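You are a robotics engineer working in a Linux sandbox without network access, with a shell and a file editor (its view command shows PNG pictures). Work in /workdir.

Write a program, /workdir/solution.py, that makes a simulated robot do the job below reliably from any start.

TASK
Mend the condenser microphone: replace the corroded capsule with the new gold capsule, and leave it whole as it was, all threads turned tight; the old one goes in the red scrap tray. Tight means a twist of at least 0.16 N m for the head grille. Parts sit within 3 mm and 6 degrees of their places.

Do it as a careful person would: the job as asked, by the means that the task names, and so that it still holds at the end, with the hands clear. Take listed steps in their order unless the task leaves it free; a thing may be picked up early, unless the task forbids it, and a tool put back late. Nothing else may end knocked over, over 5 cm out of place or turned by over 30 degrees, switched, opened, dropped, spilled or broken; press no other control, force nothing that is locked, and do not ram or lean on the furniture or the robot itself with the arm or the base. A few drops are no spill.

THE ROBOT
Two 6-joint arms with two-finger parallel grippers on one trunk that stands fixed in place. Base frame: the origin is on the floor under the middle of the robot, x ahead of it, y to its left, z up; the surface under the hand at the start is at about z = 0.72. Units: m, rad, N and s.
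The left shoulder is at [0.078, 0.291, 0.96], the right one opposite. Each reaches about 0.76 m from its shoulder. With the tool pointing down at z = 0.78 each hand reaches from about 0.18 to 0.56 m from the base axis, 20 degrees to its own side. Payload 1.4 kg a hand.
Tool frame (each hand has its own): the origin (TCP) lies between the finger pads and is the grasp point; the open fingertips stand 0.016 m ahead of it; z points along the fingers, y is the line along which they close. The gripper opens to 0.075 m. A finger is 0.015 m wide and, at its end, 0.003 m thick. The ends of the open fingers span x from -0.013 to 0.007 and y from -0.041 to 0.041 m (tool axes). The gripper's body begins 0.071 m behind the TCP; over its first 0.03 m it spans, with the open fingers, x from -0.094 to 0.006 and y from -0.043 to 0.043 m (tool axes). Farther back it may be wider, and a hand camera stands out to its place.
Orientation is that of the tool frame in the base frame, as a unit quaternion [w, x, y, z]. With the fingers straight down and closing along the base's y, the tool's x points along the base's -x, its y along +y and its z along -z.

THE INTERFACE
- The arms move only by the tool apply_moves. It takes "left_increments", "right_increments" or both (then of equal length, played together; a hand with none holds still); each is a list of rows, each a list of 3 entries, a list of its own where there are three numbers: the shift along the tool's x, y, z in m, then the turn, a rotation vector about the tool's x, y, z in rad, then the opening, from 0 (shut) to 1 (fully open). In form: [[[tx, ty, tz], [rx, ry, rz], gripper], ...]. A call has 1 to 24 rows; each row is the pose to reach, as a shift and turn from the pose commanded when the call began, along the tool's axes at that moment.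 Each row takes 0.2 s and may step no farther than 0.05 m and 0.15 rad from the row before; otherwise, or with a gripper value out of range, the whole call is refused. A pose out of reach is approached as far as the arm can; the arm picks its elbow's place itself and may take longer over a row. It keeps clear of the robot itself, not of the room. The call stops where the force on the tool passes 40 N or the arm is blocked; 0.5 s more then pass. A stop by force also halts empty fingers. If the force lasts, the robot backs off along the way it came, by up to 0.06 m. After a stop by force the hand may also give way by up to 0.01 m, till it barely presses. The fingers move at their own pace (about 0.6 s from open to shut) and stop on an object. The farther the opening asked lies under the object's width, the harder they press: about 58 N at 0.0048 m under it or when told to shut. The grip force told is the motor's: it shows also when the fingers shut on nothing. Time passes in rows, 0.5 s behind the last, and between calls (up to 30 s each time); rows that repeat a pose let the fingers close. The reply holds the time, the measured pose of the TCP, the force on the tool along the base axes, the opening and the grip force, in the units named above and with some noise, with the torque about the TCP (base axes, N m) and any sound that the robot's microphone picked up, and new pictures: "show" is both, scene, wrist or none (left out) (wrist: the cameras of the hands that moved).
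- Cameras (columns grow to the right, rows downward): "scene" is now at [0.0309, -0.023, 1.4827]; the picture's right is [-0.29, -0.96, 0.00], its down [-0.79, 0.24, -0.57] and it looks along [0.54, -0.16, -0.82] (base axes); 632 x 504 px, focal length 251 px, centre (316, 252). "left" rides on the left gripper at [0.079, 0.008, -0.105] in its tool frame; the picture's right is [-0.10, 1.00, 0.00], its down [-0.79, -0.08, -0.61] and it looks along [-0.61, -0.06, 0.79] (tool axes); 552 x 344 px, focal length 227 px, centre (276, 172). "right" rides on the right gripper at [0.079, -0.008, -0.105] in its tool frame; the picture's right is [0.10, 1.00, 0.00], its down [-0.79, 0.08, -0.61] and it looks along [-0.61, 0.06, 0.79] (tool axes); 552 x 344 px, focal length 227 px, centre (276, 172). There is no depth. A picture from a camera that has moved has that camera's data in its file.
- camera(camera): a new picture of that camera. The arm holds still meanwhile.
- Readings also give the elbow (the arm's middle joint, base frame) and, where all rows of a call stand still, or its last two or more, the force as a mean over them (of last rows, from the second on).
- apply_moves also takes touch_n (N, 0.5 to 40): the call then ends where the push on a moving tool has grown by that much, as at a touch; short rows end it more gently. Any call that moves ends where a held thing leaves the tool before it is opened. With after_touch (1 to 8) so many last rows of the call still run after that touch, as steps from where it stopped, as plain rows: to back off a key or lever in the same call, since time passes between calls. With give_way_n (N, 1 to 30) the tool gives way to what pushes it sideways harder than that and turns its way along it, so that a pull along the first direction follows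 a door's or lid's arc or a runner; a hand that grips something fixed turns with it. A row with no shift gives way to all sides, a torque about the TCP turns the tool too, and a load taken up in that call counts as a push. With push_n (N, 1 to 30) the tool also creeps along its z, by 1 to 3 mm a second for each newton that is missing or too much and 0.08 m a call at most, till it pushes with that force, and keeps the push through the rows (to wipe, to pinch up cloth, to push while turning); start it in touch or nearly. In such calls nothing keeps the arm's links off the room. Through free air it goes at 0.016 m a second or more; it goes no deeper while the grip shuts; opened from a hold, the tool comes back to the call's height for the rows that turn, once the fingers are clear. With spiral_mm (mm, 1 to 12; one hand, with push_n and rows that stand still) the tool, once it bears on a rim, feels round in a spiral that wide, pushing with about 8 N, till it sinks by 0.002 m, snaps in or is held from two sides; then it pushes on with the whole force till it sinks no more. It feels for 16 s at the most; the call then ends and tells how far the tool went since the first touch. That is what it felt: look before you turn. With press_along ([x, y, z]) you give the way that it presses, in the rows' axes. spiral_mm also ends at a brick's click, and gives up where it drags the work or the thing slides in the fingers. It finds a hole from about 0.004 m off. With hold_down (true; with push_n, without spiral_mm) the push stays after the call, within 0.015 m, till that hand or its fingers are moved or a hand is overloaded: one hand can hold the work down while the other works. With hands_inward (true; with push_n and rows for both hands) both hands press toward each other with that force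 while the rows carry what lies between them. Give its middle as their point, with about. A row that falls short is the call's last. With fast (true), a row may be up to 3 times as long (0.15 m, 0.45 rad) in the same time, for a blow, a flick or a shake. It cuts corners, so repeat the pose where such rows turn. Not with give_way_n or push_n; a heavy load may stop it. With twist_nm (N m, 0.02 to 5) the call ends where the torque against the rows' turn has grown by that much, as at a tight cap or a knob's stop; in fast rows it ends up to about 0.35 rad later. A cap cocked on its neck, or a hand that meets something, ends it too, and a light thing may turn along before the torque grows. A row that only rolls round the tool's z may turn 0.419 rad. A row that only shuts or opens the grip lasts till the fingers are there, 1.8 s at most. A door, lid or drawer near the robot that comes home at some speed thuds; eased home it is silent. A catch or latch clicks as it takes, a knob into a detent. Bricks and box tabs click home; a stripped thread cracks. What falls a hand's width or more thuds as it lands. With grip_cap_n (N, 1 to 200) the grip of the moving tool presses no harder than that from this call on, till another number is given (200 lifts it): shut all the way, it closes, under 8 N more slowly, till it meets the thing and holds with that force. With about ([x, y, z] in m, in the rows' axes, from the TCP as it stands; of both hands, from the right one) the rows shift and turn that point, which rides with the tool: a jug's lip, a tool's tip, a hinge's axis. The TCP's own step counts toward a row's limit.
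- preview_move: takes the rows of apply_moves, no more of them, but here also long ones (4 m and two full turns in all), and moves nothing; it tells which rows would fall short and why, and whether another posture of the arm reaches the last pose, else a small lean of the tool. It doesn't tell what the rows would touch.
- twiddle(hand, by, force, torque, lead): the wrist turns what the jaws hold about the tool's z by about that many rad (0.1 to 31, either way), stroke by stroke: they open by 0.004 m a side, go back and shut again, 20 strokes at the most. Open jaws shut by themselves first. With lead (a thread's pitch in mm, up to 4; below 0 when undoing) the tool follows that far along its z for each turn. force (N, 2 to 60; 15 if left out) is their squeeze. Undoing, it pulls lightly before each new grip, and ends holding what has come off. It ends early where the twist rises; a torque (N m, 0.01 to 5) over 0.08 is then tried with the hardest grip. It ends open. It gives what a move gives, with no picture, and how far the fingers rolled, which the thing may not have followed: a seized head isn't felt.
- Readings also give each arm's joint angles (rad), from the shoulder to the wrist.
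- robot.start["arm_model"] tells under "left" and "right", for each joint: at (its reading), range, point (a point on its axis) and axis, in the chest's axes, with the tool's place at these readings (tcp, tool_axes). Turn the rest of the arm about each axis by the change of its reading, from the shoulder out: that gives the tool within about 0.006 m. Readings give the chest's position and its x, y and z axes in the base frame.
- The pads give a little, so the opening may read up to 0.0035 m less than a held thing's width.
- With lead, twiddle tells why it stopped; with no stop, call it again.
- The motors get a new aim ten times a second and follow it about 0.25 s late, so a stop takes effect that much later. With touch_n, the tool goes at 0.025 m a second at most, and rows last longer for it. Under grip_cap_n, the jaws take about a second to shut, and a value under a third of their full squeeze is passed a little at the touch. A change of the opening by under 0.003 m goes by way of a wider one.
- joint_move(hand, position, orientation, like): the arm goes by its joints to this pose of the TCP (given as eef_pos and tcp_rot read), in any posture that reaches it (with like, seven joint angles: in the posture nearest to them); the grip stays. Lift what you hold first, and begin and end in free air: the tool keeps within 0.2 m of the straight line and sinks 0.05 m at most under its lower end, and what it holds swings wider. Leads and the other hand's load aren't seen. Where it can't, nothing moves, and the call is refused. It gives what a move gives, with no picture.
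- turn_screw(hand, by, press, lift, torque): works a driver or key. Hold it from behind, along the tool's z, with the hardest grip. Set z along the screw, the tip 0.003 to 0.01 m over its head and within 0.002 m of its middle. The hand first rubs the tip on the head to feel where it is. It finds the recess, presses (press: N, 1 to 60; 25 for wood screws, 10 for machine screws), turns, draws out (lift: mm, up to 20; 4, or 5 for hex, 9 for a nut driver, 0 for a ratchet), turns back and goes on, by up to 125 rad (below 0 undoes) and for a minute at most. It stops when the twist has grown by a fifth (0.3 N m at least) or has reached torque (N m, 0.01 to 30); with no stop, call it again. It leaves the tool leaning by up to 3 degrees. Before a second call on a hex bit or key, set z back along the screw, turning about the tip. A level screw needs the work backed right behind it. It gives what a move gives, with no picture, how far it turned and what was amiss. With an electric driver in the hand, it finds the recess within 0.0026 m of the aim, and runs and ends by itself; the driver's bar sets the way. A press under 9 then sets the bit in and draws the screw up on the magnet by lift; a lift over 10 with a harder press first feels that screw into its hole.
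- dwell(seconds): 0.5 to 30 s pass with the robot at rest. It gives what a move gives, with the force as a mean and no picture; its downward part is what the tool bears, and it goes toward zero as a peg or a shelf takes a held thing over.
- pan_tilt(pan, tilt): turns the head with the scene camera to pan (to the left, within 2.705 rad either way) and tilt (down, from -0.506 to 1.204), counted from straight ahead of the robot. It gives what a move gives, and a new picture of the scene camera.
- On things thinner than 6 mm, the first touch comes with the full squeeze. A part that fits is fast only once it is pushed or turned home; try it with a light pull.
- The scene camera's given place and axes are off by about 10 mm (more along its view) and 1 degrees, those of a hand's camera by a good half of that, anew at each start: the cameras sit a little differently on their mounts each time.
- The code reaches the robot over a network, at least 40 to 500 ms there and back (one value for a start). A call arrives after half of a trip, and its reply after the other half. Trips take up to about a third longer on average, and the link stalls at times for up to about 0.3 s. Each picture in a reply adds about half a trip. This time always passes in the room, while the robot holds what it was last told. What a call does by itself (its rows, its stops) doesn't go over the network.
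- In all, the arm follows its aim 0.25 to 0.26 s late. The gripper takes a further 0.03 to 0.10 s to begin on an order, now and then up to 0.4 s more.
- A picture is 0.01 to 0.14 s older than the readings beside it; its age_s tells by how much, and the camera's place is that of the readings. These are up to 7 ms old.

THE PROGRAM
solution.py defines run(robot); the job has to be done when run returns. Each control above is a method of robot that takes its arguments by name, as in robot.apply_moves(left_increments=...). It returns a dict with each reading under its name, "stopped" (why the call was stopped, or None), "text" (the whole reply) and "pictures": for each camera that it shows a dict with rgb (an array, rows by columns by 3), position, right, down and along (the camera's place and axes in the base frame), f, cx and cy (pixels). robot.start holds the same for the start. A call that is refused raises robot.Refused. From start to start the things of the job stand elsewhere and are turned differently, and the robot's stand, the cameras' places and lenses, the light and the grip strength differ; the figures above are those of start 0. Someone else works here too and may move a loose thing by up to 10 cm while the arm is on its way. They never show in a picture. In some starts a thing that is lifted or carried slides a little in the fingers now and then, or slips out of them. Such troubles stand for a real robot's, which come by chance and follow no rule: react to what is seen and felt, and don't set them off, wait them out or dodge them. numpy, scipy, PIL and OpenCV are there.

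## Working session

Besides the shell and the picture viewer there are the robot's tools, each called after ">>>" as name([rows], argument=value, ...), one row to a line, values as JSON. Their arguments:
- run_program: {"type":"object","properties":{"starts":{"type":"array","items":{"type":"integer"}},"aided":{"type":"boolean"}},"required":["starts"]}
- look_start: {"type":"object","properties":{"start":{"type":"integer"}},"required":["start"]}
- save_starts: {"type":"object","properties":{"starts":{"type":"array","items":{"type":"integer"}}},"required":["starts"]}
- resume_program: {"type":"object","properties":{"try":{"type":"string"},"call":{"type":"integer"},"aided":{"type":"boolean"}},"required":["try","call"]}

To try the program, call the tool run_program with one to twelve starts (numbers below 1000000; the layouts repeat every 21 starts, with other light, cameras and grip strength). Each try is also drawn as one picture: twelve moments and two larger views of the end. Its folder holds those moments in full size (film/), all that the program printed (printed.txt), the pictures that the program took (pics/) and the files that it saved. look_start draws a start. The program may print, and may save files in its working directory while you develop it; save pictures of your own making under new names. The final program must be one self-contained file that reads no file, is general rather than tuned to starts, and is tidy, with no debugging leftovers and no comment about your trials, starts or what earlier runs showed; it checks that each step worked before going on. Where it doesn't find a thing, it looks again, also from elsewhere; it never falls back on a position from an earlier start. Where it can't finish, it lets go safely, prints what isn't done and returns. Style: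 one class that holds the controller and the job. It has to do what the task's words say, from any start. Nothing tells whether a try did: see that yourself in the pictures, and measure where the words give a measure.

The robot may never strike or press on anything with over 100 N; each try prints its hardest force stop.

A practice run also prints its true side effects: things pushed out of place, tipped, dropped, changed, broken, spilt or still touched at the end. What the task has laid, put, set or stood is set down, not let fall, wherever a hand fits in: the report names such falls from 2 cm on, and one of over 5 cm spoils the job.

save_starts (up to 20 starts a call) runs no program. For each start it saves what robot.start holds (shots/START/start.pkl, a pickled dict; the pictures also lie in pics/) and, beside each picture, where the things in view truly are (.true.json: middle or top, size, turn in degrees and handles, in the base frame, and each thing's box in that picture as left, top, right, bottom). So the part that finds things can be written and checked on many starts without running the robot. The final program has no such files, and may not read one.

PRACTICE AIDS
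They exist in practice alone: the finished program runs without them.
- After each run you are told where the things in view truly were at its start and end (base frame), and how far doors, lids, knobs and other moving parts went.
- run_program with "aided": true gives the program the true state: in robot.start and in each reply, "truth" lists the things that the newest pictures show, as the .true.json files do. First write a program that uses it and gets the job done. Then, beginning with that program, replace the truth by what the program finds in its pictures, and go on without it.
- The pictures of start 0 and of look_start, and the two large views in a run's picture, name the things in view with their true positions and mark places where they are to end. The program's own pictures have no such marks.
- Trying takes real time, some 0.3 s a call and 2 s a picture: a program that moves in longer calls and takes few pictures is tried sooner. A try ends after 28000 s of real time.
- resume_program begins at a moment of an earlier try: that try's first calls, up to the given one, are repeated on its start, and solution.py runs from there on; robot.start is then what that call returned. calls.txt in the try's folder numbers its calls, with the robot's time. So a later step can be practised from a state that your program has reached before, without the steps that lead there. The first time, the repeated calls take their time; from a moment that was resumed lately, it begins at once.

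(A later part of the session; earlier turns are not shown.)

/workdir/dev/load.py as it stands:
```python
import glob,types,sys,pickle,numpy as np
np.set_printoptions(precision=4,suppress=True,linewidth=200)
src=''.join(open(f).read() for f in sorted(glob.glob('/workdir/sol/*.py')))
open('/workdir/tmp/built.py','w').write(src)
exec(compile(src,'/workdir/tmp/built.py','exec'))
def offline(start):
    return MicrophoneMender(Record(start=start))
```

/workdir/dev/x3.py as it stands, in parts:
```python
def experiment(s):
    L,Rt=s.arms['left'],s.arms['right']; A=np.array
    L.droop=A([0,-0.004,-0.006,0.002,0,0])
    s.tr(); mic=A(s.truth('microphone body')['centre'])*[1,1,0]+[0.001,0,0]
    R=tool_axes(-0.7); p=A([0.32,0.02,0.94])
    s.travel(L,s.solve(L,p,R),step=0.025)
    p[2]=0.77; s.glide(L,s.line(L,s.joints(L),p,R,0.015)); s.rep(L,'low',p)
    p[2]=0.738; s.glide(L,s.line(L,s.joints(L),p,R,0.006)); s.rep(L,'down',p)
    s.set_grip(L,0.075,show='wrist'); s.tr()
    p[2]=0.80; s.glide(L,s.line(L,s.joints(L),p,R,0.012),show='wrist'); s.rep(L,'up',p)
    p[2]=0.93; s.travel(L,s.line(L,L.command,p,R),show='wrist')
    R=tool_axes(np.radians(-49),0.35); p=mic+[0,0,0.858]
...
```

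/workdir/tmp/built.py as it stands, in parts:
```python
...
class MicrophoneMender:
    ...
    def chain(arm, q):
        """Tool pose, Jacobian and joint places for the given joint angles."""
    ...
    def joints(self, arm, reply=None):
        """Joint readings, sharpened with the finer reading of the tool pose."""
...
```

```bash
cd /workdir; r=$(ls -d runs/* | tail -1); echo $r; cat $r/dev.txt | grep -v 'camera taken' | sed 's/microphone //; s/gold capsule \[0.451, 0.235, 0.744\] y83.0 t0 ;//; s/; corroded.*//' | cut -c1-260
```

```text
runs/016_start2
[119 t=282]    T body [0.483, 0.123, 0.777] y-139.0 t0 ;  head grille [0.398, -0.081, 0.753] y-115.0 t0 
[122 t=293] at p [ 0.3702 -0.0496  0.7443] ('miss', array([ 0.4, -0.5,  1.3])) z [ 0.001 -0.003 -1.   ] dq [-1 -3 -5 -1  2  3] roll 0.009 F [2.8, -3.9, -0.7] T [0.02, 0.01, 0.02] w 0.075 g 0.1
[123 t=295] shut p [ 0.3693 -0.0495  0.7438]  z [-0.001 -0.001 -1.   ] dq [-2 -4 -5 -3  2  3] roll 0.009 F [-1.5, 1.9, 1.2] T [0.02, 0.03, -0.02] w 0.0499 g 25.5
[125 t=298]    T body [0.483, 0.123, 0.777] y-139.0 t0 ;  head grille [0.362, -0.037, 0.937] y-115.0 t0 
[129 t=318] hover p [0.4422 0.138  0.9128] ('miss', array([-0.8,  0.3, -2.2])) z [-0.005  0.004 -1.   ] dq [ -1 -13 -11  -1  -2  -1] roll 0.012 F [-2.9, 1.3, -2.2] T [0.01, 0.06, -0.03] w 0.0499 g 25.7
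[130 t=318]    T body [0.483, 0.123, 0.777] y-139.0 t0 ;  head grille [0.482, 0.122, 0.924] y-89.0 t0 
[131 t=321] low p [0.4439 0.1376 0.8619] ('miss', array([ 0.9, -0.1,  4.9])) z [ 0.014 -0.004 -1.   ] dq [ -1   4 -15   3  -3  -3] roll 0.012 F [-2.4, 0.6, -1.8] T [0.0, 0.01, -0.02] w 0.0499 g 25.4
[132 t=326] low p [0.4434 0.1375 0.8584] ('miss', array([ 0.4, -0.2,  1.4])) z [ 0.002 -0.004 -1.   ] dq [ 0 -9 -8 -2  2  2] roll 0.007 F [0.1, 0.5, -2.4] T [0.03, 0.09, -0.05] w 0.0499 g 25.7
[133 t=326]    T body [0.483, 0.123, 0.777] y-139.0 t0 ;  head grille [0.483, 0.121, 0.87] y-89.0 t1 
[134 t=329] on p [0.4446 0.1362 0.8473] ('miss', array([ 1.6, -1.4,  5.3])) z [ 0.009 -0.007 -1.   ] dq [-1 -2  1 -8  3  3] roll 0.008 F [-1.5, -0.3, -1.3] T [0.02, 0.01, 0.01] w 0.0499 g 25.4
[135 t=329]    T body [0.483, 0.123, 0.777] y-139.0 t0 ;  head grille [0.485, 0.121, 0.86] y-89.0 t1 
[136 t=330] press p [0.4469 0.1354 0.8459]  z [ 0.018 -0.01  -1.   ] dq [ -1  10  24 -33   3   2] roll 0.009 F [1.4, 1.2, 2.4] T [0.03, 0.09, 0.01] w 0.0499 g 25.4
[137 t=330]    T body [0.483, 0.123, 0.777] y-139.0 t0 ;  head grille [0.487, 0.12, 0.859] y-89.0 t2 
[138 t=334]   > apply_moves heard: pop
[138 t=334] back p [0.461  0.0941 0.8448]  z [ 0.04   0.011 -0.999] dq [  6  11  21 -19 -25  35] roll 1.165 F [2.4, 1.0, 4.3] T [0.2, -0.04, -0.03] w 0.0499 g 25.5
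[139 t=334]    T body [0.483, 0.123, 0.777] y-139.0 t0 ;  head grille [0.493, 0.124, 0.859] y-22.0 t1 
[141 t=343] roll p [0.5092 0.1466 0.8446]  z [ 0.009 -0.04  -0.999] dq [ -8  12  17 -24  34 -45] roll -1.755 F [0.2, -2.4, 4.3] T [-0.14, 0.2, 0.1] w 0.0495 g 28.9
[142 t=343]    T body [0.483, 0.123, 0.777] y-139.0 t0 ;  head grille [0.487, 0.112, 0.859] y170.0 t1 
[146 t=351] shut p [0.4786 0.0643 0.849 ]  z [ 0.022 -0.053 -0.998] dq [-1  1  3 14  7 13] roll 1.787 F [-1.2, 1.0, 0.0] T [-0.01, -0.04, -0.05] w 0.0513 g 29.4
[147 t=354]   > apply_moves stopped in row 7 (left hand): the torque grew by the amount asked; the commanded pose is now the measured one
[147 t=354] roll p [0.448  0.0743 0.8496]  z [-0.012 -0.058 -0.998] dq [0 0 0 0 0 0] roll 1.213 F [-0.8, -1.1, 3.4] T [0.23, -0.11, -0.19] w 0.0504 g 29.6
[148 t=354]    T body [0.483, 0.123, 0.777] y-139.0 t0 ;  head grille [0.48, 0.11, 0.853] y143.0 t17 
[152 t=363] shut p [0.4711 0.0619 0.8501]  z [-0.012 -0.059 -0.998] dq [  0   0   0   0   1 -15] roll 1.815 F [-0.6, -0.8, 0.5] T [0.02, -0.01, -0.05] w 0.0499 g 26.0
[153 t=366]   > apply_moves stopped in row 7 (left hand): the torque grew by the amount asked; the commanded pose is now the measured one
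[153 t=366] roll p [0.4406 0.0761 0.8503]  z [-0.047 -0.044 -0.998] dq [0 0 0 0 0 0] roll 1.251 F [0.7, -0.3, 0.9] T [0.1, 0.04, -0.17] w 0.0499 g 25.8
[154 t=366]    T body [0.483, 0.123, 0.777] y-139.0 t0 ;  head grille [0.476, 0.112, 0.853] y112.0 t18 
[158 t=374] shut p [0.4624 0.0649 0.8499]  z [-0.047 -0.045 -0.998] dq [  0   0   0   0   2 -12] roll 1.812 F [1.9, -1.7, 0.9] T [0.07, 0.05, -0.05] w 0.0502 g 27.1
[159 t=378]   > apply_moves stopped in row 7 (left hand): the torque grew by the amount asked; the commanded pose is now the measured one
[159 t=378] roll p [0.4318 0.0815 0.8507]  z [-0.077 -0.025 -0.997] dq [0 0 0 0 0 0] roll 1.211 F [0.9, -1.1, -0.2] T [0.04, 0.01, -0.14] w 0.0497 g 29.2
[160 t=378]    T body [0.483, 0.123, 0.777] y-139.0 t0 ;  head grille [0.471, 0.115, 0.853] y79.0 t18 
[161 t=379] tight 1 p [0.432  0.0812 0.8508]  z [-0.077 -0.025 -0.997] dq [  0   0   1   0   0 -27] roll 1.213 F [0.4, 0.1, -0.6] T [-0.01, 0.06, -0.04] w 0.0497 g 29.3
[162 t=381] tight 2 p [0.4318 0.0817 0.8508]  z [-0.077 -0.025 -0.997] dq [  0   0   0   0   0 -44] roll 1.204 F [1.6, -0.5, 0.4] T [0.03, -0.08, 0.13] w 0.0497 g 28.8
[163 t=382] tight 3 p [0.4306 0.0826 0.8508]  z [-0.078 -0.024 -0.997] dq [  0   0   0  -1   0 -45] roll 1.18 F [1.6, -1.3, 0.7] T [0.02, -0.06, 0.18] w 0.0497 g 28.7
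[164 t=382]    T body [0.483, 0.123, 0.777] y-139.0 t0 ;  head grille [0.471, 0.116, 0.853] y78.0 t18 
[165 t=384] tight 4 p [0.4295 0.0836 0.8507]  z [-0.08  -0.023 -0.996] dq [  0   0   0  -3   0 -47] roll 1.157 F [0.2, 1.0, 1.0] T [-0.01, -0.05, 0.19] w 0.0497 g 29.2
[166 t=385] tight 5 p [0.4286 0.0848 0.8509]  z [-0.082 -0.023 -0.996] dq [  1   0   0  -5   0 -50] roll 1.136 F [-1.0, 0.5, 0.9] T [0.03, -0.1, 0.19] w 0.0497 g 28.9
[167 t=387] tight 6 p [0.4274 0.0857 0.8507]  z [-0.085 -0.021 -0.996] dq [  1  -1   0  -7   0 -53] roll 1.114 F [-0.9, 0.4, 1.2] T [0.03, -0.11, 0.21] w 0.0497 g 28.8
[168 t=387]    T body [0.483, 0.123, 0.777] y-139.0 t0 ;  head grille [0.47, 0.116, 0.853] y74.0 t18 
[169 t=388] tight 7 p [0.4261 0.0866 0.8509]  z [-0.087 -0.02  -0.996] dq [  0  -1   0 -10   0 -55] roll 1.09 F [-2.0, 1.1, 1.1] T [0.02, -0.11, 0.18] w 0.0497 g 29.1
[170 t=390] tight 8 p [0.4251 0.0877 0.8512]  z [-0.087 -0.019 -0.996] dq [  0   0   0 -12  -1 -52] roll 1.063 F [-0.7, 1.0, 0.6] T [0.03, -0.07, 0.17] w 0.0497 g 29.1
[171 t=391] tight 9 p [0.4241 0.0889 0.8513]  z [-0.089 -0.017 -0.996] dq [  0   0   0 -14  -2 -53] roll 1.038 F [-0.4, 0.2, 1.3] T [0.05, -0.11, 0.22] w 0.0497 g 29.0
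[172 t=391]    T body [0.483, 0.123, 0.777] y-139.0 t0 ;  head grille [0.469, 0.117, 0.853] y70.0 t18 
[175 t=394]    T body [0.483, 0.123, 0.777] y-139.0 t0 ;  head grille [0.383, 0.061, 0.747] y163.0 t90 
```

```bash
cd /workdir; python - <<'E'
import sys,json,glob; sys.path.insert(0,'dev')
from load import *
m=offline(pickle.load(open('shots/0/start.pkl','rb'))); a=m.arms['left']
D=[];T=[]
for run in ('013_start2','014_start2','015_start2','016_start2'):
    L=pickle.load(open(f'runs/{run}/log.pkl','rb'))
    for x in L[1:]:
        if x[0]!='apply_moves' or x[2]['stopped']: continue
        q=m.joints(a,x[2]); c=x[3]['arms']['left']['command']; J=m.chain(a,q)[2]
        D.append(c-q); T.append(-J.T@np.r_[x[2]['left_contact_force'],x[2]['left_torque']])
D=np.array(D);T=np.array(T)
for j in range(6):
    k=np.polyfit(D[:,j],T[:,j],1); o=np.argsort(D[:,j]); print(j,k,np.std(T[:,j]-np.polyval(k,D[:,j])),[(round(D[i,j]*1000),round(T[i,j],2)) for i in o[[0,2,5,15,-15,-5,-3,-1]]])
for n in range(21):
    th={}
    for s in (n,n+21):
        for f in glob.glob(f'shots/{s}/pics/*.true.json'):
            for t in json.load(open(f))['things']:
                if 'centre' in t: th.setdefault(t['name'],t)
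    g=lambda k:(th[k]['centre'][:2]+[th[k]['yaw']]) if k in th else None
    tr=g('red scrap tray')
    print(n,'mic',g('microphone body'),'cap',g('gold capsule'),'hold',g('capsule holder'),'tray',tr,tr and round(np.hypot(tr[0]-.06,tr[1]-.3),2),'card',g('microphone leaflet'),[k for k in th if not any(w in k for w in('jack','lead','micro','caps','tray','grille'))])
print(th.get('microphone leaflet'))
E
```

```text
0 [43.635   0.0514] 0.27087776824368826 [(-8, np.float64(-0.95)), (-7, np.float64(-0.3)), (-6, np.float64(-0.15)), (-5, np.float64(-0.07)), (2, np.float64(0.21)), (5, np.float64(0.1)), (5, np.float64(0.6)), (7, np.float64(0.3))]
1 [41.5416  0.096 ] 0.8649655479609224 [(-39, np.float64(-0.13)), (-37, np.float64(-1.37)), (-35, np.float64(-1.29)), (-21, np.float64(-0.99)), (25, np.float64(-1.33)), (34, np.float64(4.9)), (41, np.float64(5.47)), (71, np.float64(4.17))]
2 [55.5725 -0.0267] 0.5558655603188638 [(-29, np.float64(-2.18)), (-26, np.float64(-1.01)), (-25, np.float64(-1.08)), (-19, np.float64(-0.9)), (19, np.float64(0.22)), (31, np.float64(2.06)), (33, np.float64(2.22)), (44, np.float64(3.2))]
3 [-0.7303 -0.1012] 0.45011979670483365 [(-114, np.float64(-0.55)), (-102, np.float64(-0.3)), (-78, np.float64(-0.25)), (-39, np.float64(-0.39)), (22, np.float64(-0.23)), (28, np.float64(-0.25)), (28, np.float64(-0.04)), (30, np.float64(-0.23))]
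4 [ 7.7522 -0.006 ] 0.09860195594405267 [(-25, np.float64(-0.36)), (-18, np.float64(-0.19)), (-11, np.float64(-0.05)), (-5, np.float64(-0.1)), (13, np.float64(0.09)), (19, np.float64(0.03)), (19, np.float64(0.1)), (34, np.float64(0.4))]
5 [1.3321 0.0036] 0.05664362269160605 [(-55, np.float64(-0.08)), (-53, np.float64(-0.17)), (-50, np.float64(-0.14)), (-43, np.float64(-0.09)), (19, np.float64(0.06)), (91, np.float64(0.0)), (93, np.float64(0.09)), (93, np.float64(0.01))]
0 mic [0.328, 0.123, -42.0] cap [0.444, 0.087, -42.0] hold [0.439, 0.299, -61.0] tray [0.437, -0.241, -109.0] 0.66 card None []
1 mic [0.478, 0.27, -90.0] cap [0.591, 0.366, 40.0] hold [0.511, 0.374, -103.0] tray [0.469, -0.102, -72.0] 0.57 card None ['teal band t-shirt']
2 mic [0.483, 0.123, -139.0] cap [0.451, 0.235, 83.0] hold [0.443, 0.294, -106.0] tray [0.396, -0.231, -123.0] 0.63 card None []
3 mic [0.524, 0.206, -106.0] cap [0.536, 0.419, -11.0] hold [0.563, 0.351, -87.0] tray [0.536, 0.058, 14.0] 0.53 card None []
4 mic [0.416, 0.192, -97.0] cap [0.588, 0.145, 66.0] hold None tray [0.518, -0.157, -74.0] 0.65 card None []
5 mic [0.5, 0.049, -96.0] cap [0.478, -0.055, -145.0] hold [0.488, 0.232, -102.0] tray [0.479, -0.298, -88.0] 0.73 card None []
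6 mic [0.476, 0.1, -58.0] cap [0.655, 0.246, 177.0] hold [0.563, 0.27, -90.0] tray [0.546, -0.258, -89.0] 0.74 card None []
7 mic [0.432, 0.167, -85.0] cap [0.524, 0.179, -30.0] hold [0.521, 0.32, -117.0] tray [0.45, -0.15, -64.0] 0.6 card None []
8 mic [0.465, 0.126, -133.0] cap [0.445, -0.008, 0.0] hold [0.475, 0.248, -88.0] tray [0.441, -0.258, -88.0] 0.68 card None []
9 mic [0.393, 0.142, -80.0] cap [0.466, 0.052, -150.0] hold [0.482, 0.288, -63.0] tray [0.446, -0.213, -121.0] 0.64 card None []
10 mic [0.541, 0.224, -118.0] cap [0.503, 0.437, -11.0] hold [0.48, 0.385, -85.0] tray [0.445, -0.143, -95.0] 0.59 card None []
11 mic [0.519, 0.148, -58.0] cap [0.546, 0.269, 46.0] hold [0.471, 0.342, -98.0] tray [0.523, -0.172, -71.0] 0.66 card None []
12 mic [0.431, 0.137, -145.0] cap [0.481, 0.398, -38.0] hold [0.439, 0.317, -116.0] tray [0.413, -0.152, -128.0] 0.57 card None []
13 mic [0.494, 0.219, -44.0] cap [0.401, 0.371, 33.0] hold [0.483, 0.355, -107.0] tray [0.414, 0.034, 73.0] 0.44 card None ['teal band t-shirt']
14 mic [0.323, 0.179, -76.0] cap [0.43, 0.209, 180.0] hold [0.418, 0.292, -96.0] tray [0.454, -0.015, 58.0] 0.5 card [0.708, 0.022, -83.0] ['teal band t-shirt']
15 mic [0.542, 0.181, -103.0] cap [0.567, 0.092, -96.0] hold [0.553, 0.293, -91.0] tray [0.56, -0.256, -69.0] 0.75 card None []
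16 mic [0.512, 0.148, -99.0] cap [0.542, 0.435, -80.0] hold [0.453, 0.388, -102.0] tray [0.484, -0.108, -79.0] 0.59 card None []
17 mic [0.499, 0.104, -47.0] cap [0.502, 0.306, -51.0] hold [0.55, 0.331, -95.0] tray [0.505, -0.162, -99.0] 0.64 card None []
18 mic [0.5, 0.27, -61.0] cap [0.518, 0.128, -14.0] hold [0.592, 0.388, -98.0] tray None None card None []
19 mic [0.516, 0.084, -71.0] cap [0.358, 0.298, 45.0] hold [0.491, 0.324, -61.0] tray [0.5, -0.158, -111.0] 0.64 card None []
20 mic [0.37, 0.159, -144.0] cap [0.472, 0.432, 83.0] hold [0.468, 0.32, -97.0] tray [0.496, -0.188, -114.0] 0.65 card None []
None
```

```bash
cd /workdir; ls -la . sol dev tmp runs | head -120; wc -l sol/*.py dev/*.py
```

```text
.:
total 76
drwxr-xr-x  9 agent agent  4096 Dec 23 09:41 .
drwxr-xr-x 22 root  root   4096 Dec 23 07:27 ..
drwxr-xr-x  2 agent agent  4096 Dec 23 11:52 dev
drwxr-xr-x  2 agent agent  4096 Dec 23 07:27 pics
drwxr-xr-x 20 agent agent  4096 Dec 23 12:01 runs
drwxr-xr-x 42 agent agent  4096 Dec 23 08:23 shots
drwxr-xr-x  2 agent agent  4096 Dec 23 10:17 sol
-rw-r--r--  1 agent agent 40604 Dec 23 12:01 solution.py
drwxr-xr-x  3 agent agent  4096 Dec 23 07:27 start0
drwxr-xr-x  2 agent agent  4096 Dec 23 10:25 tmp

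dev:
total 116
drwxr-xr-x 2 agent agent 4096 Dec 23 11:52 .
drwxr-xr-x 9 agent agent 4096 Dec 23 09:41 ..
-rw-r--r-- 1 agent agent  805 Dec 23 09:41 apex.py
-rw-r--r-- 1 agent agent 4430 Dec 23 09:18 ba.py
-rw-r--r-- 1 agent agent 2905 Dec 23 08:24 base.py
-rw-r--r-- 1 agent agent 3917 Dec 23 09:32 base2.py
-rw-r--r-- 1 agent agent  914 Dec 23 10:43 crop.py
-rw-r--r-- 1 agent agent 2702 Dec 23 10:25 devkit.py
-rw-r--r-- 1 agent agent 1622 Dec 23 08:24 e1.py
-rw-r--r-- 1 agent agent 2002 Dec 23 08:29 e2.py
-rw-r--r-- 1 agent agent  869 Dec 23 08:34 e3.py
-rw-r--r-- 1 agent agent 1277 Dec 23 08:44 e4.py
-rw-r--r-- 1 agent agent  927 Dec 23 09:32 e5.py
-rw-r--r-- 1 agent agent 2333 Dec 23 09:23 errfit.py
-rw-r--r-- 1 agent agent 1626 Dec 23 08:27 kin.py
-rw-r--r-- 1 agent agent  342 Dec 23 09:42 load.py
-rwxr-xr-x 1 agent agent  133 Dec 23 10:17 mk.sh
-rw-r--r-- 1 agent agent  680 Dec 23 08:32 mont.py
-rw-r--r-- 1 agent agent  944 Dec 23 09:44 plat.py
-rw-r--r-- 1 agent agent 1216 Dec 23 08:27 reach.py
-rw-r--r-- 1 agent agent  888 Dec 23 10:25 res.py
-rw-r--r-- 1 agent agent 1083 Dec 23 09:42 tcal.py
-rw-r--r-- 1 agent agent 1512 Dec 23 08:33 viz.py
-rw-r--r-- 1 agent agent 1134 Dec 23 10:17 x1.py
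-rw-r--r-- 1 agent agent  989 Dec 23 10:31 x2.py
-rw-r--r-- 1 agent agent 1982 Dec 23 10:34 x3.py
-rw-r--r-- 1 agent agent 2144 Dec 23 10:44 x4.py
-rw-r--r-- 1 agent agent 1857 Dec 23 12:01 x5.py

runs:
total 80
drwxr-xr-x 20 agent agent 4096 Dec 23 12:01 .
drwxr-xr-x  9 agent agent 4096 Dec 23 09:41 ..
drwxr-xr-x  4 agent agent 4096 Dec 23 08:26 003_start5
drwxr-xr-x  4 agent agent 4096 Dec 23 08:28 004_start0
drwxr-xr-x  4 agent agent 4096 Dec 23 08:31 005_start0
drwxr-xr-x  4 agent agent 4096 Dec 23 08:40 006_start0
drwxr-xr-x  4 agent agent 4096 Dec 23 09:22 007_start11
drwxr-xr-x  4 agent agent 4096 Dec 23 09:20 007_start2
drwxr-xr-x  4 agent agent 4096 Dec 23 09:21 007_start8
drwxr-xr-x  4 agent agent 4096 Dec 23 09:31 008_start11
drwxr-xr-x  4 agent agent 4096 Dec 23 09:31 008_start2
drwxr-xr-x  4 agent agent 4096 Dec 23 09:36 009_start11
drwxr-xr-x  4 agent agent 4096 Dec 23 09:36 009_start2
drwxr-xr-x  4 agent agent 4096 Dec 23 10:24 010_start2
drwxr-xr-x  4 agent agent 4096 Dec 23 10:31 011_start2
drwxr-xr-x  4 agent agent 4096 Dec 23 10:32 012_start2
drwxr-xr-x  4 agent agent 4096 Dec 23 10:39 013_start2
drwxr-xr-x  4 agent agent 4096 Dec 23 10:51 014_start2
drwxr-xr-x  4 agent agent 4096 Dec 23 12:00 015_start2
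drwxr-xr-x  4 agent agent 4096 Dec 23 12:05 016_start2

sol:
total 32
drwxr-xr-x 2 agent agent 4096 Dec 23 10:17 .
drwxr-xr-x 9 agent agent 4096 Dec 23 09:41 ..
-rw-r--r-- 1 agent agent 2456 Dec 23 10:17 00_head.py
-rw-r--r-- 1 agent agent 3631 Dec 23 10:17 10_kin.py
-rw-r--r-- 1 agent agent 4709 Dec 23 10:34 20_motion.py
-rw-r--r-- 1 agent agent 7404 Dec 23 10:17 30_calib.py

tmp:
total 14232
drwxr-xr-x 2 agent agent    4096 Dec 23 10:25 .
drwxr-xr-x 9 agent agent    4096 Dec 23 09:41 ..
-rw-r--r-- 1 agent agent 2701703 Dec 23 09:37 a.png
-rw-r--r-- 1 agent agent  680859 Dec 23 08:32 b.png
-rw-r--r-- 1 agent agent   18200 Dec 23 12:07 built.py
-rw-r--r-- 1 agent agent     683 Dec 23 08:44 f.py
-rw-r--r-- 1 agent agent     397 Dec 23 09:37 f2.py
-rw-r--r-- 1 agent agent 1500913 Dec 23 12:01 m.png
-rw-r--r-- 1 agent agent 2947564 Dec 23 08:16 m0.png
-rw-r--r-- 1 agent agent 2843070 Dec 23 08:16 m12.png
-rw-r--r-- 1 agent agent 1001918 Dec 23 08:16 m18.png
-rw-r--r-- 1 agent agent 2810675 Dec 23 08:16 m6.png
-rw-r--r-- 1 agent agent    1147 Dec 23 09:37 n.py
-rw-r--r-- 1 agent agent     571 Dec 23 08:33 o.py
-rw-r--r-- 1 agent agent     835 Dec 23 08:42 r2.py
-rw-r--r-- 1 agent agent   17845 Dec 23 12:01 resume.py
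   68 sol/00_head.py
   79 sol/10_kin.py
   92 sol/20_motion.py
  143 sol/30_calib.py
   15 dev/apex.py
   75 dev/ba.py
   57 dev/base.py
   67 dev/base2.py
   13 dev/crop.py
   44 dev/devkit.py
   29 dev/e1.py
   33 dev/e2.py
   20 dev/e3.py
   26 dev/e4.py
   17 dev/e5.py
   35 dev/errfit.py
   32 dev/kin.py
    7 dev/load.py
   15 dev/mont.py
   21 dev/plat.py
   22 dev/reach.py
   14 dev/res.py
   16 dev/tcal.py
   23 dev/viz.py
   22 dev/x1.py
   16 dev/x2.py
   35 dev/x3.py
   34 dev/x4.py
   25 dev/x5.py
 1095 total
```

```bash
cd /workdir; cat sol/00_head.py sol/10_kin.py sol/20_motion.py
```

```text
"""Mend the condenser microphone: swap its corroded capsule for the gold one."""
from types import SimpleNamespace as Record

import cv2
import numpy as np
from scipy import ndimage
from scipy.optimize import least_squares
from scipy.spatial.transform import Rotation

UP = np.array([0.0, 0.0, 1.0])
TABLE = 0.72
FULL_OPEN = 0.075
JOINTS = [0, 1, 3, 4, 5, 6]
# How far friction lets each joint rest from its command (rad).
FRICTION = np.array([0.008, 0.025, 0.024, 0.027, 0.019, 0.017])
# Signs with which the joints' dithers largely cancel at the tool.
DITHER = np.array([1, 1, -1, 1, 1, 1])
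FINGERTIP = np.array([0.003, 0.0395, 0.016])
# Tool poses (x, y, z, yaw, lean) of the left hand for its calibration; mirrored for the right.
SURVEY = [(0.27, 0.22, 0.97, -0.2, 0.15), (0.30, 0.05, 0.99, -0.3, 0.5), (0.36, 0.03, 0.97, 0.6, 0.3),
          (0.46, 0.08, 0.99, 0.1, 0.65), (0.47, 0.16, 0.97, -0.6, 0.4), (0.36, 0.20, 1.05, -0.9, 0.7),
          (0.35, 0.14, 0.98, 0.1, 0.75), (0.32, 0.28, 1.05, 0.5, 0.7), (0.43, 0.30, 0.97, 0.4, 0.3),
          (0.48, 0.36, 0.99, -0.3, 0.7), (0.42, 0.42, 0.97, -0.9, 0.35), (0.30, 0.42, 0.98, -0.7, 0.6),
          (0.25, 0.45, 0.98, 0.0, 0.2)]


def unit(v):
    v = np.asarray(v, float)
    return v / np.maximum(np.linalg.norm(v, axis=-1, keepdims=True), 1e-12)


def wrap(angle, period=2 * np.pi):
    return (angle + period / 2) % period - period / 2


def cross(a, b):
    return np.stack([a[..., 1] * b[..., 2] - a[..., 2] * b[..., 1],
                     a[..., 2] * b[..., 0] - a[..., 0] * b[..., 2],
                     a[..., 0] * b[..., 1] - a[..., 1] * b[..., 0]], -1)


def turn(rotvec):
    return cv2.Rodrigues(np.array(rotvec, float))[0]


def rotvec_of(matrix):
    return Rotation.from_matrix(matrix).as_rotvec()


def heading(angle):
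    return np.array([np.cos(angle), np.sin(angle), 0.0])


def tool_axes(yaw, lean=0.0, roll=0.0):
    """Fingers down, leaning by lean toward the heading yaw; the camera trails on the other side."""
    return turn([0, 0, yaw]) @ turn([0, -lean, 0]) @ np.diag([-1.0, 1.0, -1.0]) @ turn([0, 0, roll])


class MicrophoneMender:
    """Controller for the two soft arms, and the repair job done with them."""

    class Trouble(Exception):
        """A step that could not be made to work."""

    def __init__(self, robot):
        self.robot = robot
        self.state = robot.start
        self.arms = {side: self.make_arm(side) for side in ("left", "right")}

    # ------------------------------------------------------------------ kinematics

    def make_arm(self, side):
        start = self.robot.start
        model = start["arm_model"][side]
        chest, axes = np.array(start["chest position"]), np.array(start["chest axes"]).T
        arm = Record(
            side=side,
            at=np.array(model["at"])[JOINTS],
            limits=np.array(model["range"])[JOINTS],
            points=np.array(model["point"])[JOINTS] @ axes.T + chest,
            axes=unit(np.array(model["axis"])[JOINTS] @ axes.T),
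            tcp=axes @ model["tcp"] + chest,
            tcp_axes=Rotation.from_matrix(axes @ np.array(model["tool_axes"]).T).as_matrix(),
            offsets=np.zeros(6),
            droop=np.zeros(6),
            calibrated=False,
            grip=min(1.0, start[side + "_width"] / FULL_OPEN))
        picture = start["pictures"][side]
        p, R = self.read_pose(arm, start)
        arm.camera_at = R.T @ (picture["position"] - p)
        arm.camera_axes = Rotation.from_matrix(R.T @ self.picture_axes(picture)).as_matrix()
        arm.command = self.joints(arm, start)
        return arm

    @staticmethod
    def picture_axes(picture):
        return np.array([picture["right"], picture["down"], picture["along"]]).T

    @staticmethod
    def read_pose(arm, reply):
        w, x, y, z = reply[arm.side + "_tcp_rot"]
        return np.array(reply[arm.side + "_eef_pos"]), Rotation.from_quat([x, y, z, w]).as_matrix()

    @staticmethod
    def chain(arm, q):
        """Tool pose, Jacobian and joint places for the given joint angles."""
        R, t = np.eye(3), np.zeros(3)
        places, axes = np.empty((6, 3)), np.empty((6, 3))
        for i in range(6):
            places[i], axes[i] = R @ arm.points[i] + t, R @ arm.axes[i]
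            R = R @ turn(arm.axes[i] * (q[i] - arm.at[i]))
            t = places[i] - R @ arm.points[i]
        p = R @ arm.tcp + t
        return p, R @ arm.tcp_axes, np.vstack([cross(axes, p - places).T, axes.T]), places

    def joints(self, arm, reply=None):
        """Joint readings, sharpened with the finer reading of the tool pose."""
        reply = reply or self.state
        q = np.array(reply[arm.side + "_joint angles"])[JOINTS]
        p, R, J, _ = self.chain(arm, q)
        p_read, R_read = self.read_pose(arm, reply)
        weight = np.repeat([5.0, 0.75], 3)
        Jw = J * weight[:, None]
        gap = weight * np.r_[p_read - p, rotvec_of(R_read @ R.T)]
        return q + np.linalg.solve(Jw.T @ Jw + np.eye(6), Jw.T @ gap)

    def pose(self, arm, q=None):
        """Where the tool truly is at these joint readings (by default the present ones)."""
        return self.chain(arm, (self.joints(arm) if q is None else q) + arm.offsets)[:2]

    def solve(self, arm, p, R, seed=None, margin=0.04):
        """Joint readings that truly put the tool at this pose, or None."""
        q = np.array(arm.command if seed is None else seed, float)
        weight = np.repeat([1.0, 0.2], 3)
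        for _ in range(40):
            p_now, R_now, J, _ = self.chain(arm, q + arm.offsets)
            gap = weight * np.r_[p - p_now, cv2.Rodrigues(R @ R_now.T)[0].ravel()]
            if np.abs(gap).max() < 2e-5:
                return q
            Jw = J * weight[:, None]
            step = np.linalg.solve(Jw.T @ Jw + 1e-5 * np.eye(6), Jw.T @ gap)
            moved = np.clip(q + step * min(1.0, 0.5 / np.abs(step).max()),
                            arm.limits[:, 0] + margin, arm.limits[:, 1] - margin)
            if np.abs(moved - q).max() < 1e-5:
                break
            q = moved
        return None

    # ------------------------------------------------------------------ motion

    def call(self, name, **arguments):
        reply = getattr(self.robot, name)(**arguments)
        if "left_eef_pos" in reply:
            self.state = reply
        return reply

    def play(self, arm, path, grip=None, show=None, **options):
        """Command these joint angles row by row. grip is one opening, or one for each row."""
        grips = np.broadcast_to(arm.grip if grip is None else grip, len(path))
        path = np.clip(path, arm.limits[:, 0] + 0.003, arm.limits[:, 1] - 0.003)
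        longest = np.array([0.045, 0.14]) * (3 if options.get("fast") else 1)
        steps = []
        for before, q, opening in zip(np.vstack([arm.command, path]), path, grips):
            speed = self.chain(arm, (before + q) / 2)[2] @ (q - before)
            count = 1 + int(np.max(np.linalg.norm(speed.reshape(2, 3), axis=1) / longest))
            steps += [(part, float(opening)) for part in np.linspace(before, q, count + 1)[1:]]
        while steps:
            p0, R0 = self.chain(arm, arm.command)[:2]
            rows = []
            for q, opening in steps[:24]:
                p, R = self.chain(arm, q)[:2]
                rows.append([(R0.T @ (p - p0)).tolist(), rotvec_of(R0.T @ R).tolist(), opening])
            steps = steps[24:]
            if show and not steps:
                options["show"] = show
            reply = self.call("apply_moves", **{arm.side + "_increments": rows}, **options)
            arm.command, arm.grip = q, opening
            if reply["stopped"] or any("out of reach" in key for key in reply):
                arm.command = self.joints(arm)
                break
        return reply

    def sweep(self, arm, corners, step=0.035):
        """Rows along a joint path from the present command, eased at both ends."""
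        corners = np.vstack([arm.command, corners])
        lengths = [0.0]
        for a, b in zip(corners, corners[1:]):
            speeds = [self.chain(arm, a + (b - a) * t)[2] @ (b - a) for t in (0.0, 0.5, 1.0)]
            lengths.append(1e-6 + max(max(np.linalg.norm(v[:3]) / step, np.linalg.norm(v[3:]) / (3.5 * step)) for v in speeds))
        along = np.cumsum(lengths)
        pace = np.ones(int(along[-1]) + 3)
        pace[[0, -1]] = 0.5
        marks = np.cumsum(pace) / pace.sum() * along[-1]
        return np.array([np.interp(marks, along, column) for column in corners.T]).T

    def travel(self, arm, corners, step=0.035, hold=2, **options):
        path = self.sweep(arm, corners, step)
        return self.play(arm, np.vstack([path] + [path[-1]] * hold), **options)

    def shake_in(self, arm, q, **options):
        """Come to rest at a command with a fading dither, which takes the joints' friction out."""
        sizes = np.linspace(1.5, 0.7, 20) * np.tile([1, 1, -1, -1], 5)
        path = [q + FRICTION * DITHER * size for size in sizes] + [q, q]
        return self.play(arm, path, fast=True, **options)

    def settle(self, arm, q, tolerance=0.001, tries=3):
        """Bring the joint readings to q."""
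        for _ in range(tries):
            self.shake_in(arm, q + arm.droop)
            miss = q - self.joints(arm)
            arm.droop = np.clip(arm.droop + 0.6 * miss, -0.05, 0.05)
            gap = self.chain(arm, q)[2] @ miss
            if np.linalg.norm(gap[:3] * [1, 1, 0.5]) < tolerance and np.linalg.norm(gap[3:]) < 8 * tolerance:
                break

    def line(self, arm, q, p, R=None, spacing=0.02):
        """Joint readings along a straight line of the tool from the readings q, or None."""
        p0, R0 = self.pose(arm, q)
        twist = np.zeros(3) if R is None else rotvec_of(R0.T @ R)
        count = 1 + int(max(np.linalg.norm(p - p0) / spacing, np.linalg.norm(twist) / (5 * spacing)))
        path = []
        for share in np.arange(1, count + 1) / count:
            q = self.solve(arm, p0 + (p - p0) * share, R0 @ turn(twist * share), q)
            if q is None:
                return None
            path.append(q)

    def glide(self, arm, path, hold=2, **options):
        """Follow joint readings closely, each joint led by its own friction."""
        path = np.vstack([self.joints(arm), path])
        lead = 0.9 * FRICTION * np.tanh(np.diff(path, axis=0) / 0.002)
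        rows = path[1:] + arm.droop + lead
        return self.play(arm, np.vstack([rows] + [rows[-1]] * hold + [path[-1] + arm.droop]), **options)

    def set_grip(self, arm, width, force=None, **options):
        if force:
            options["grip_cap_n"] = force
        return self.play(arm, [arm.command] * (4 if width == 0 else 2), np.clip(width / FULL_OPEN, 0, 1), **options)
```

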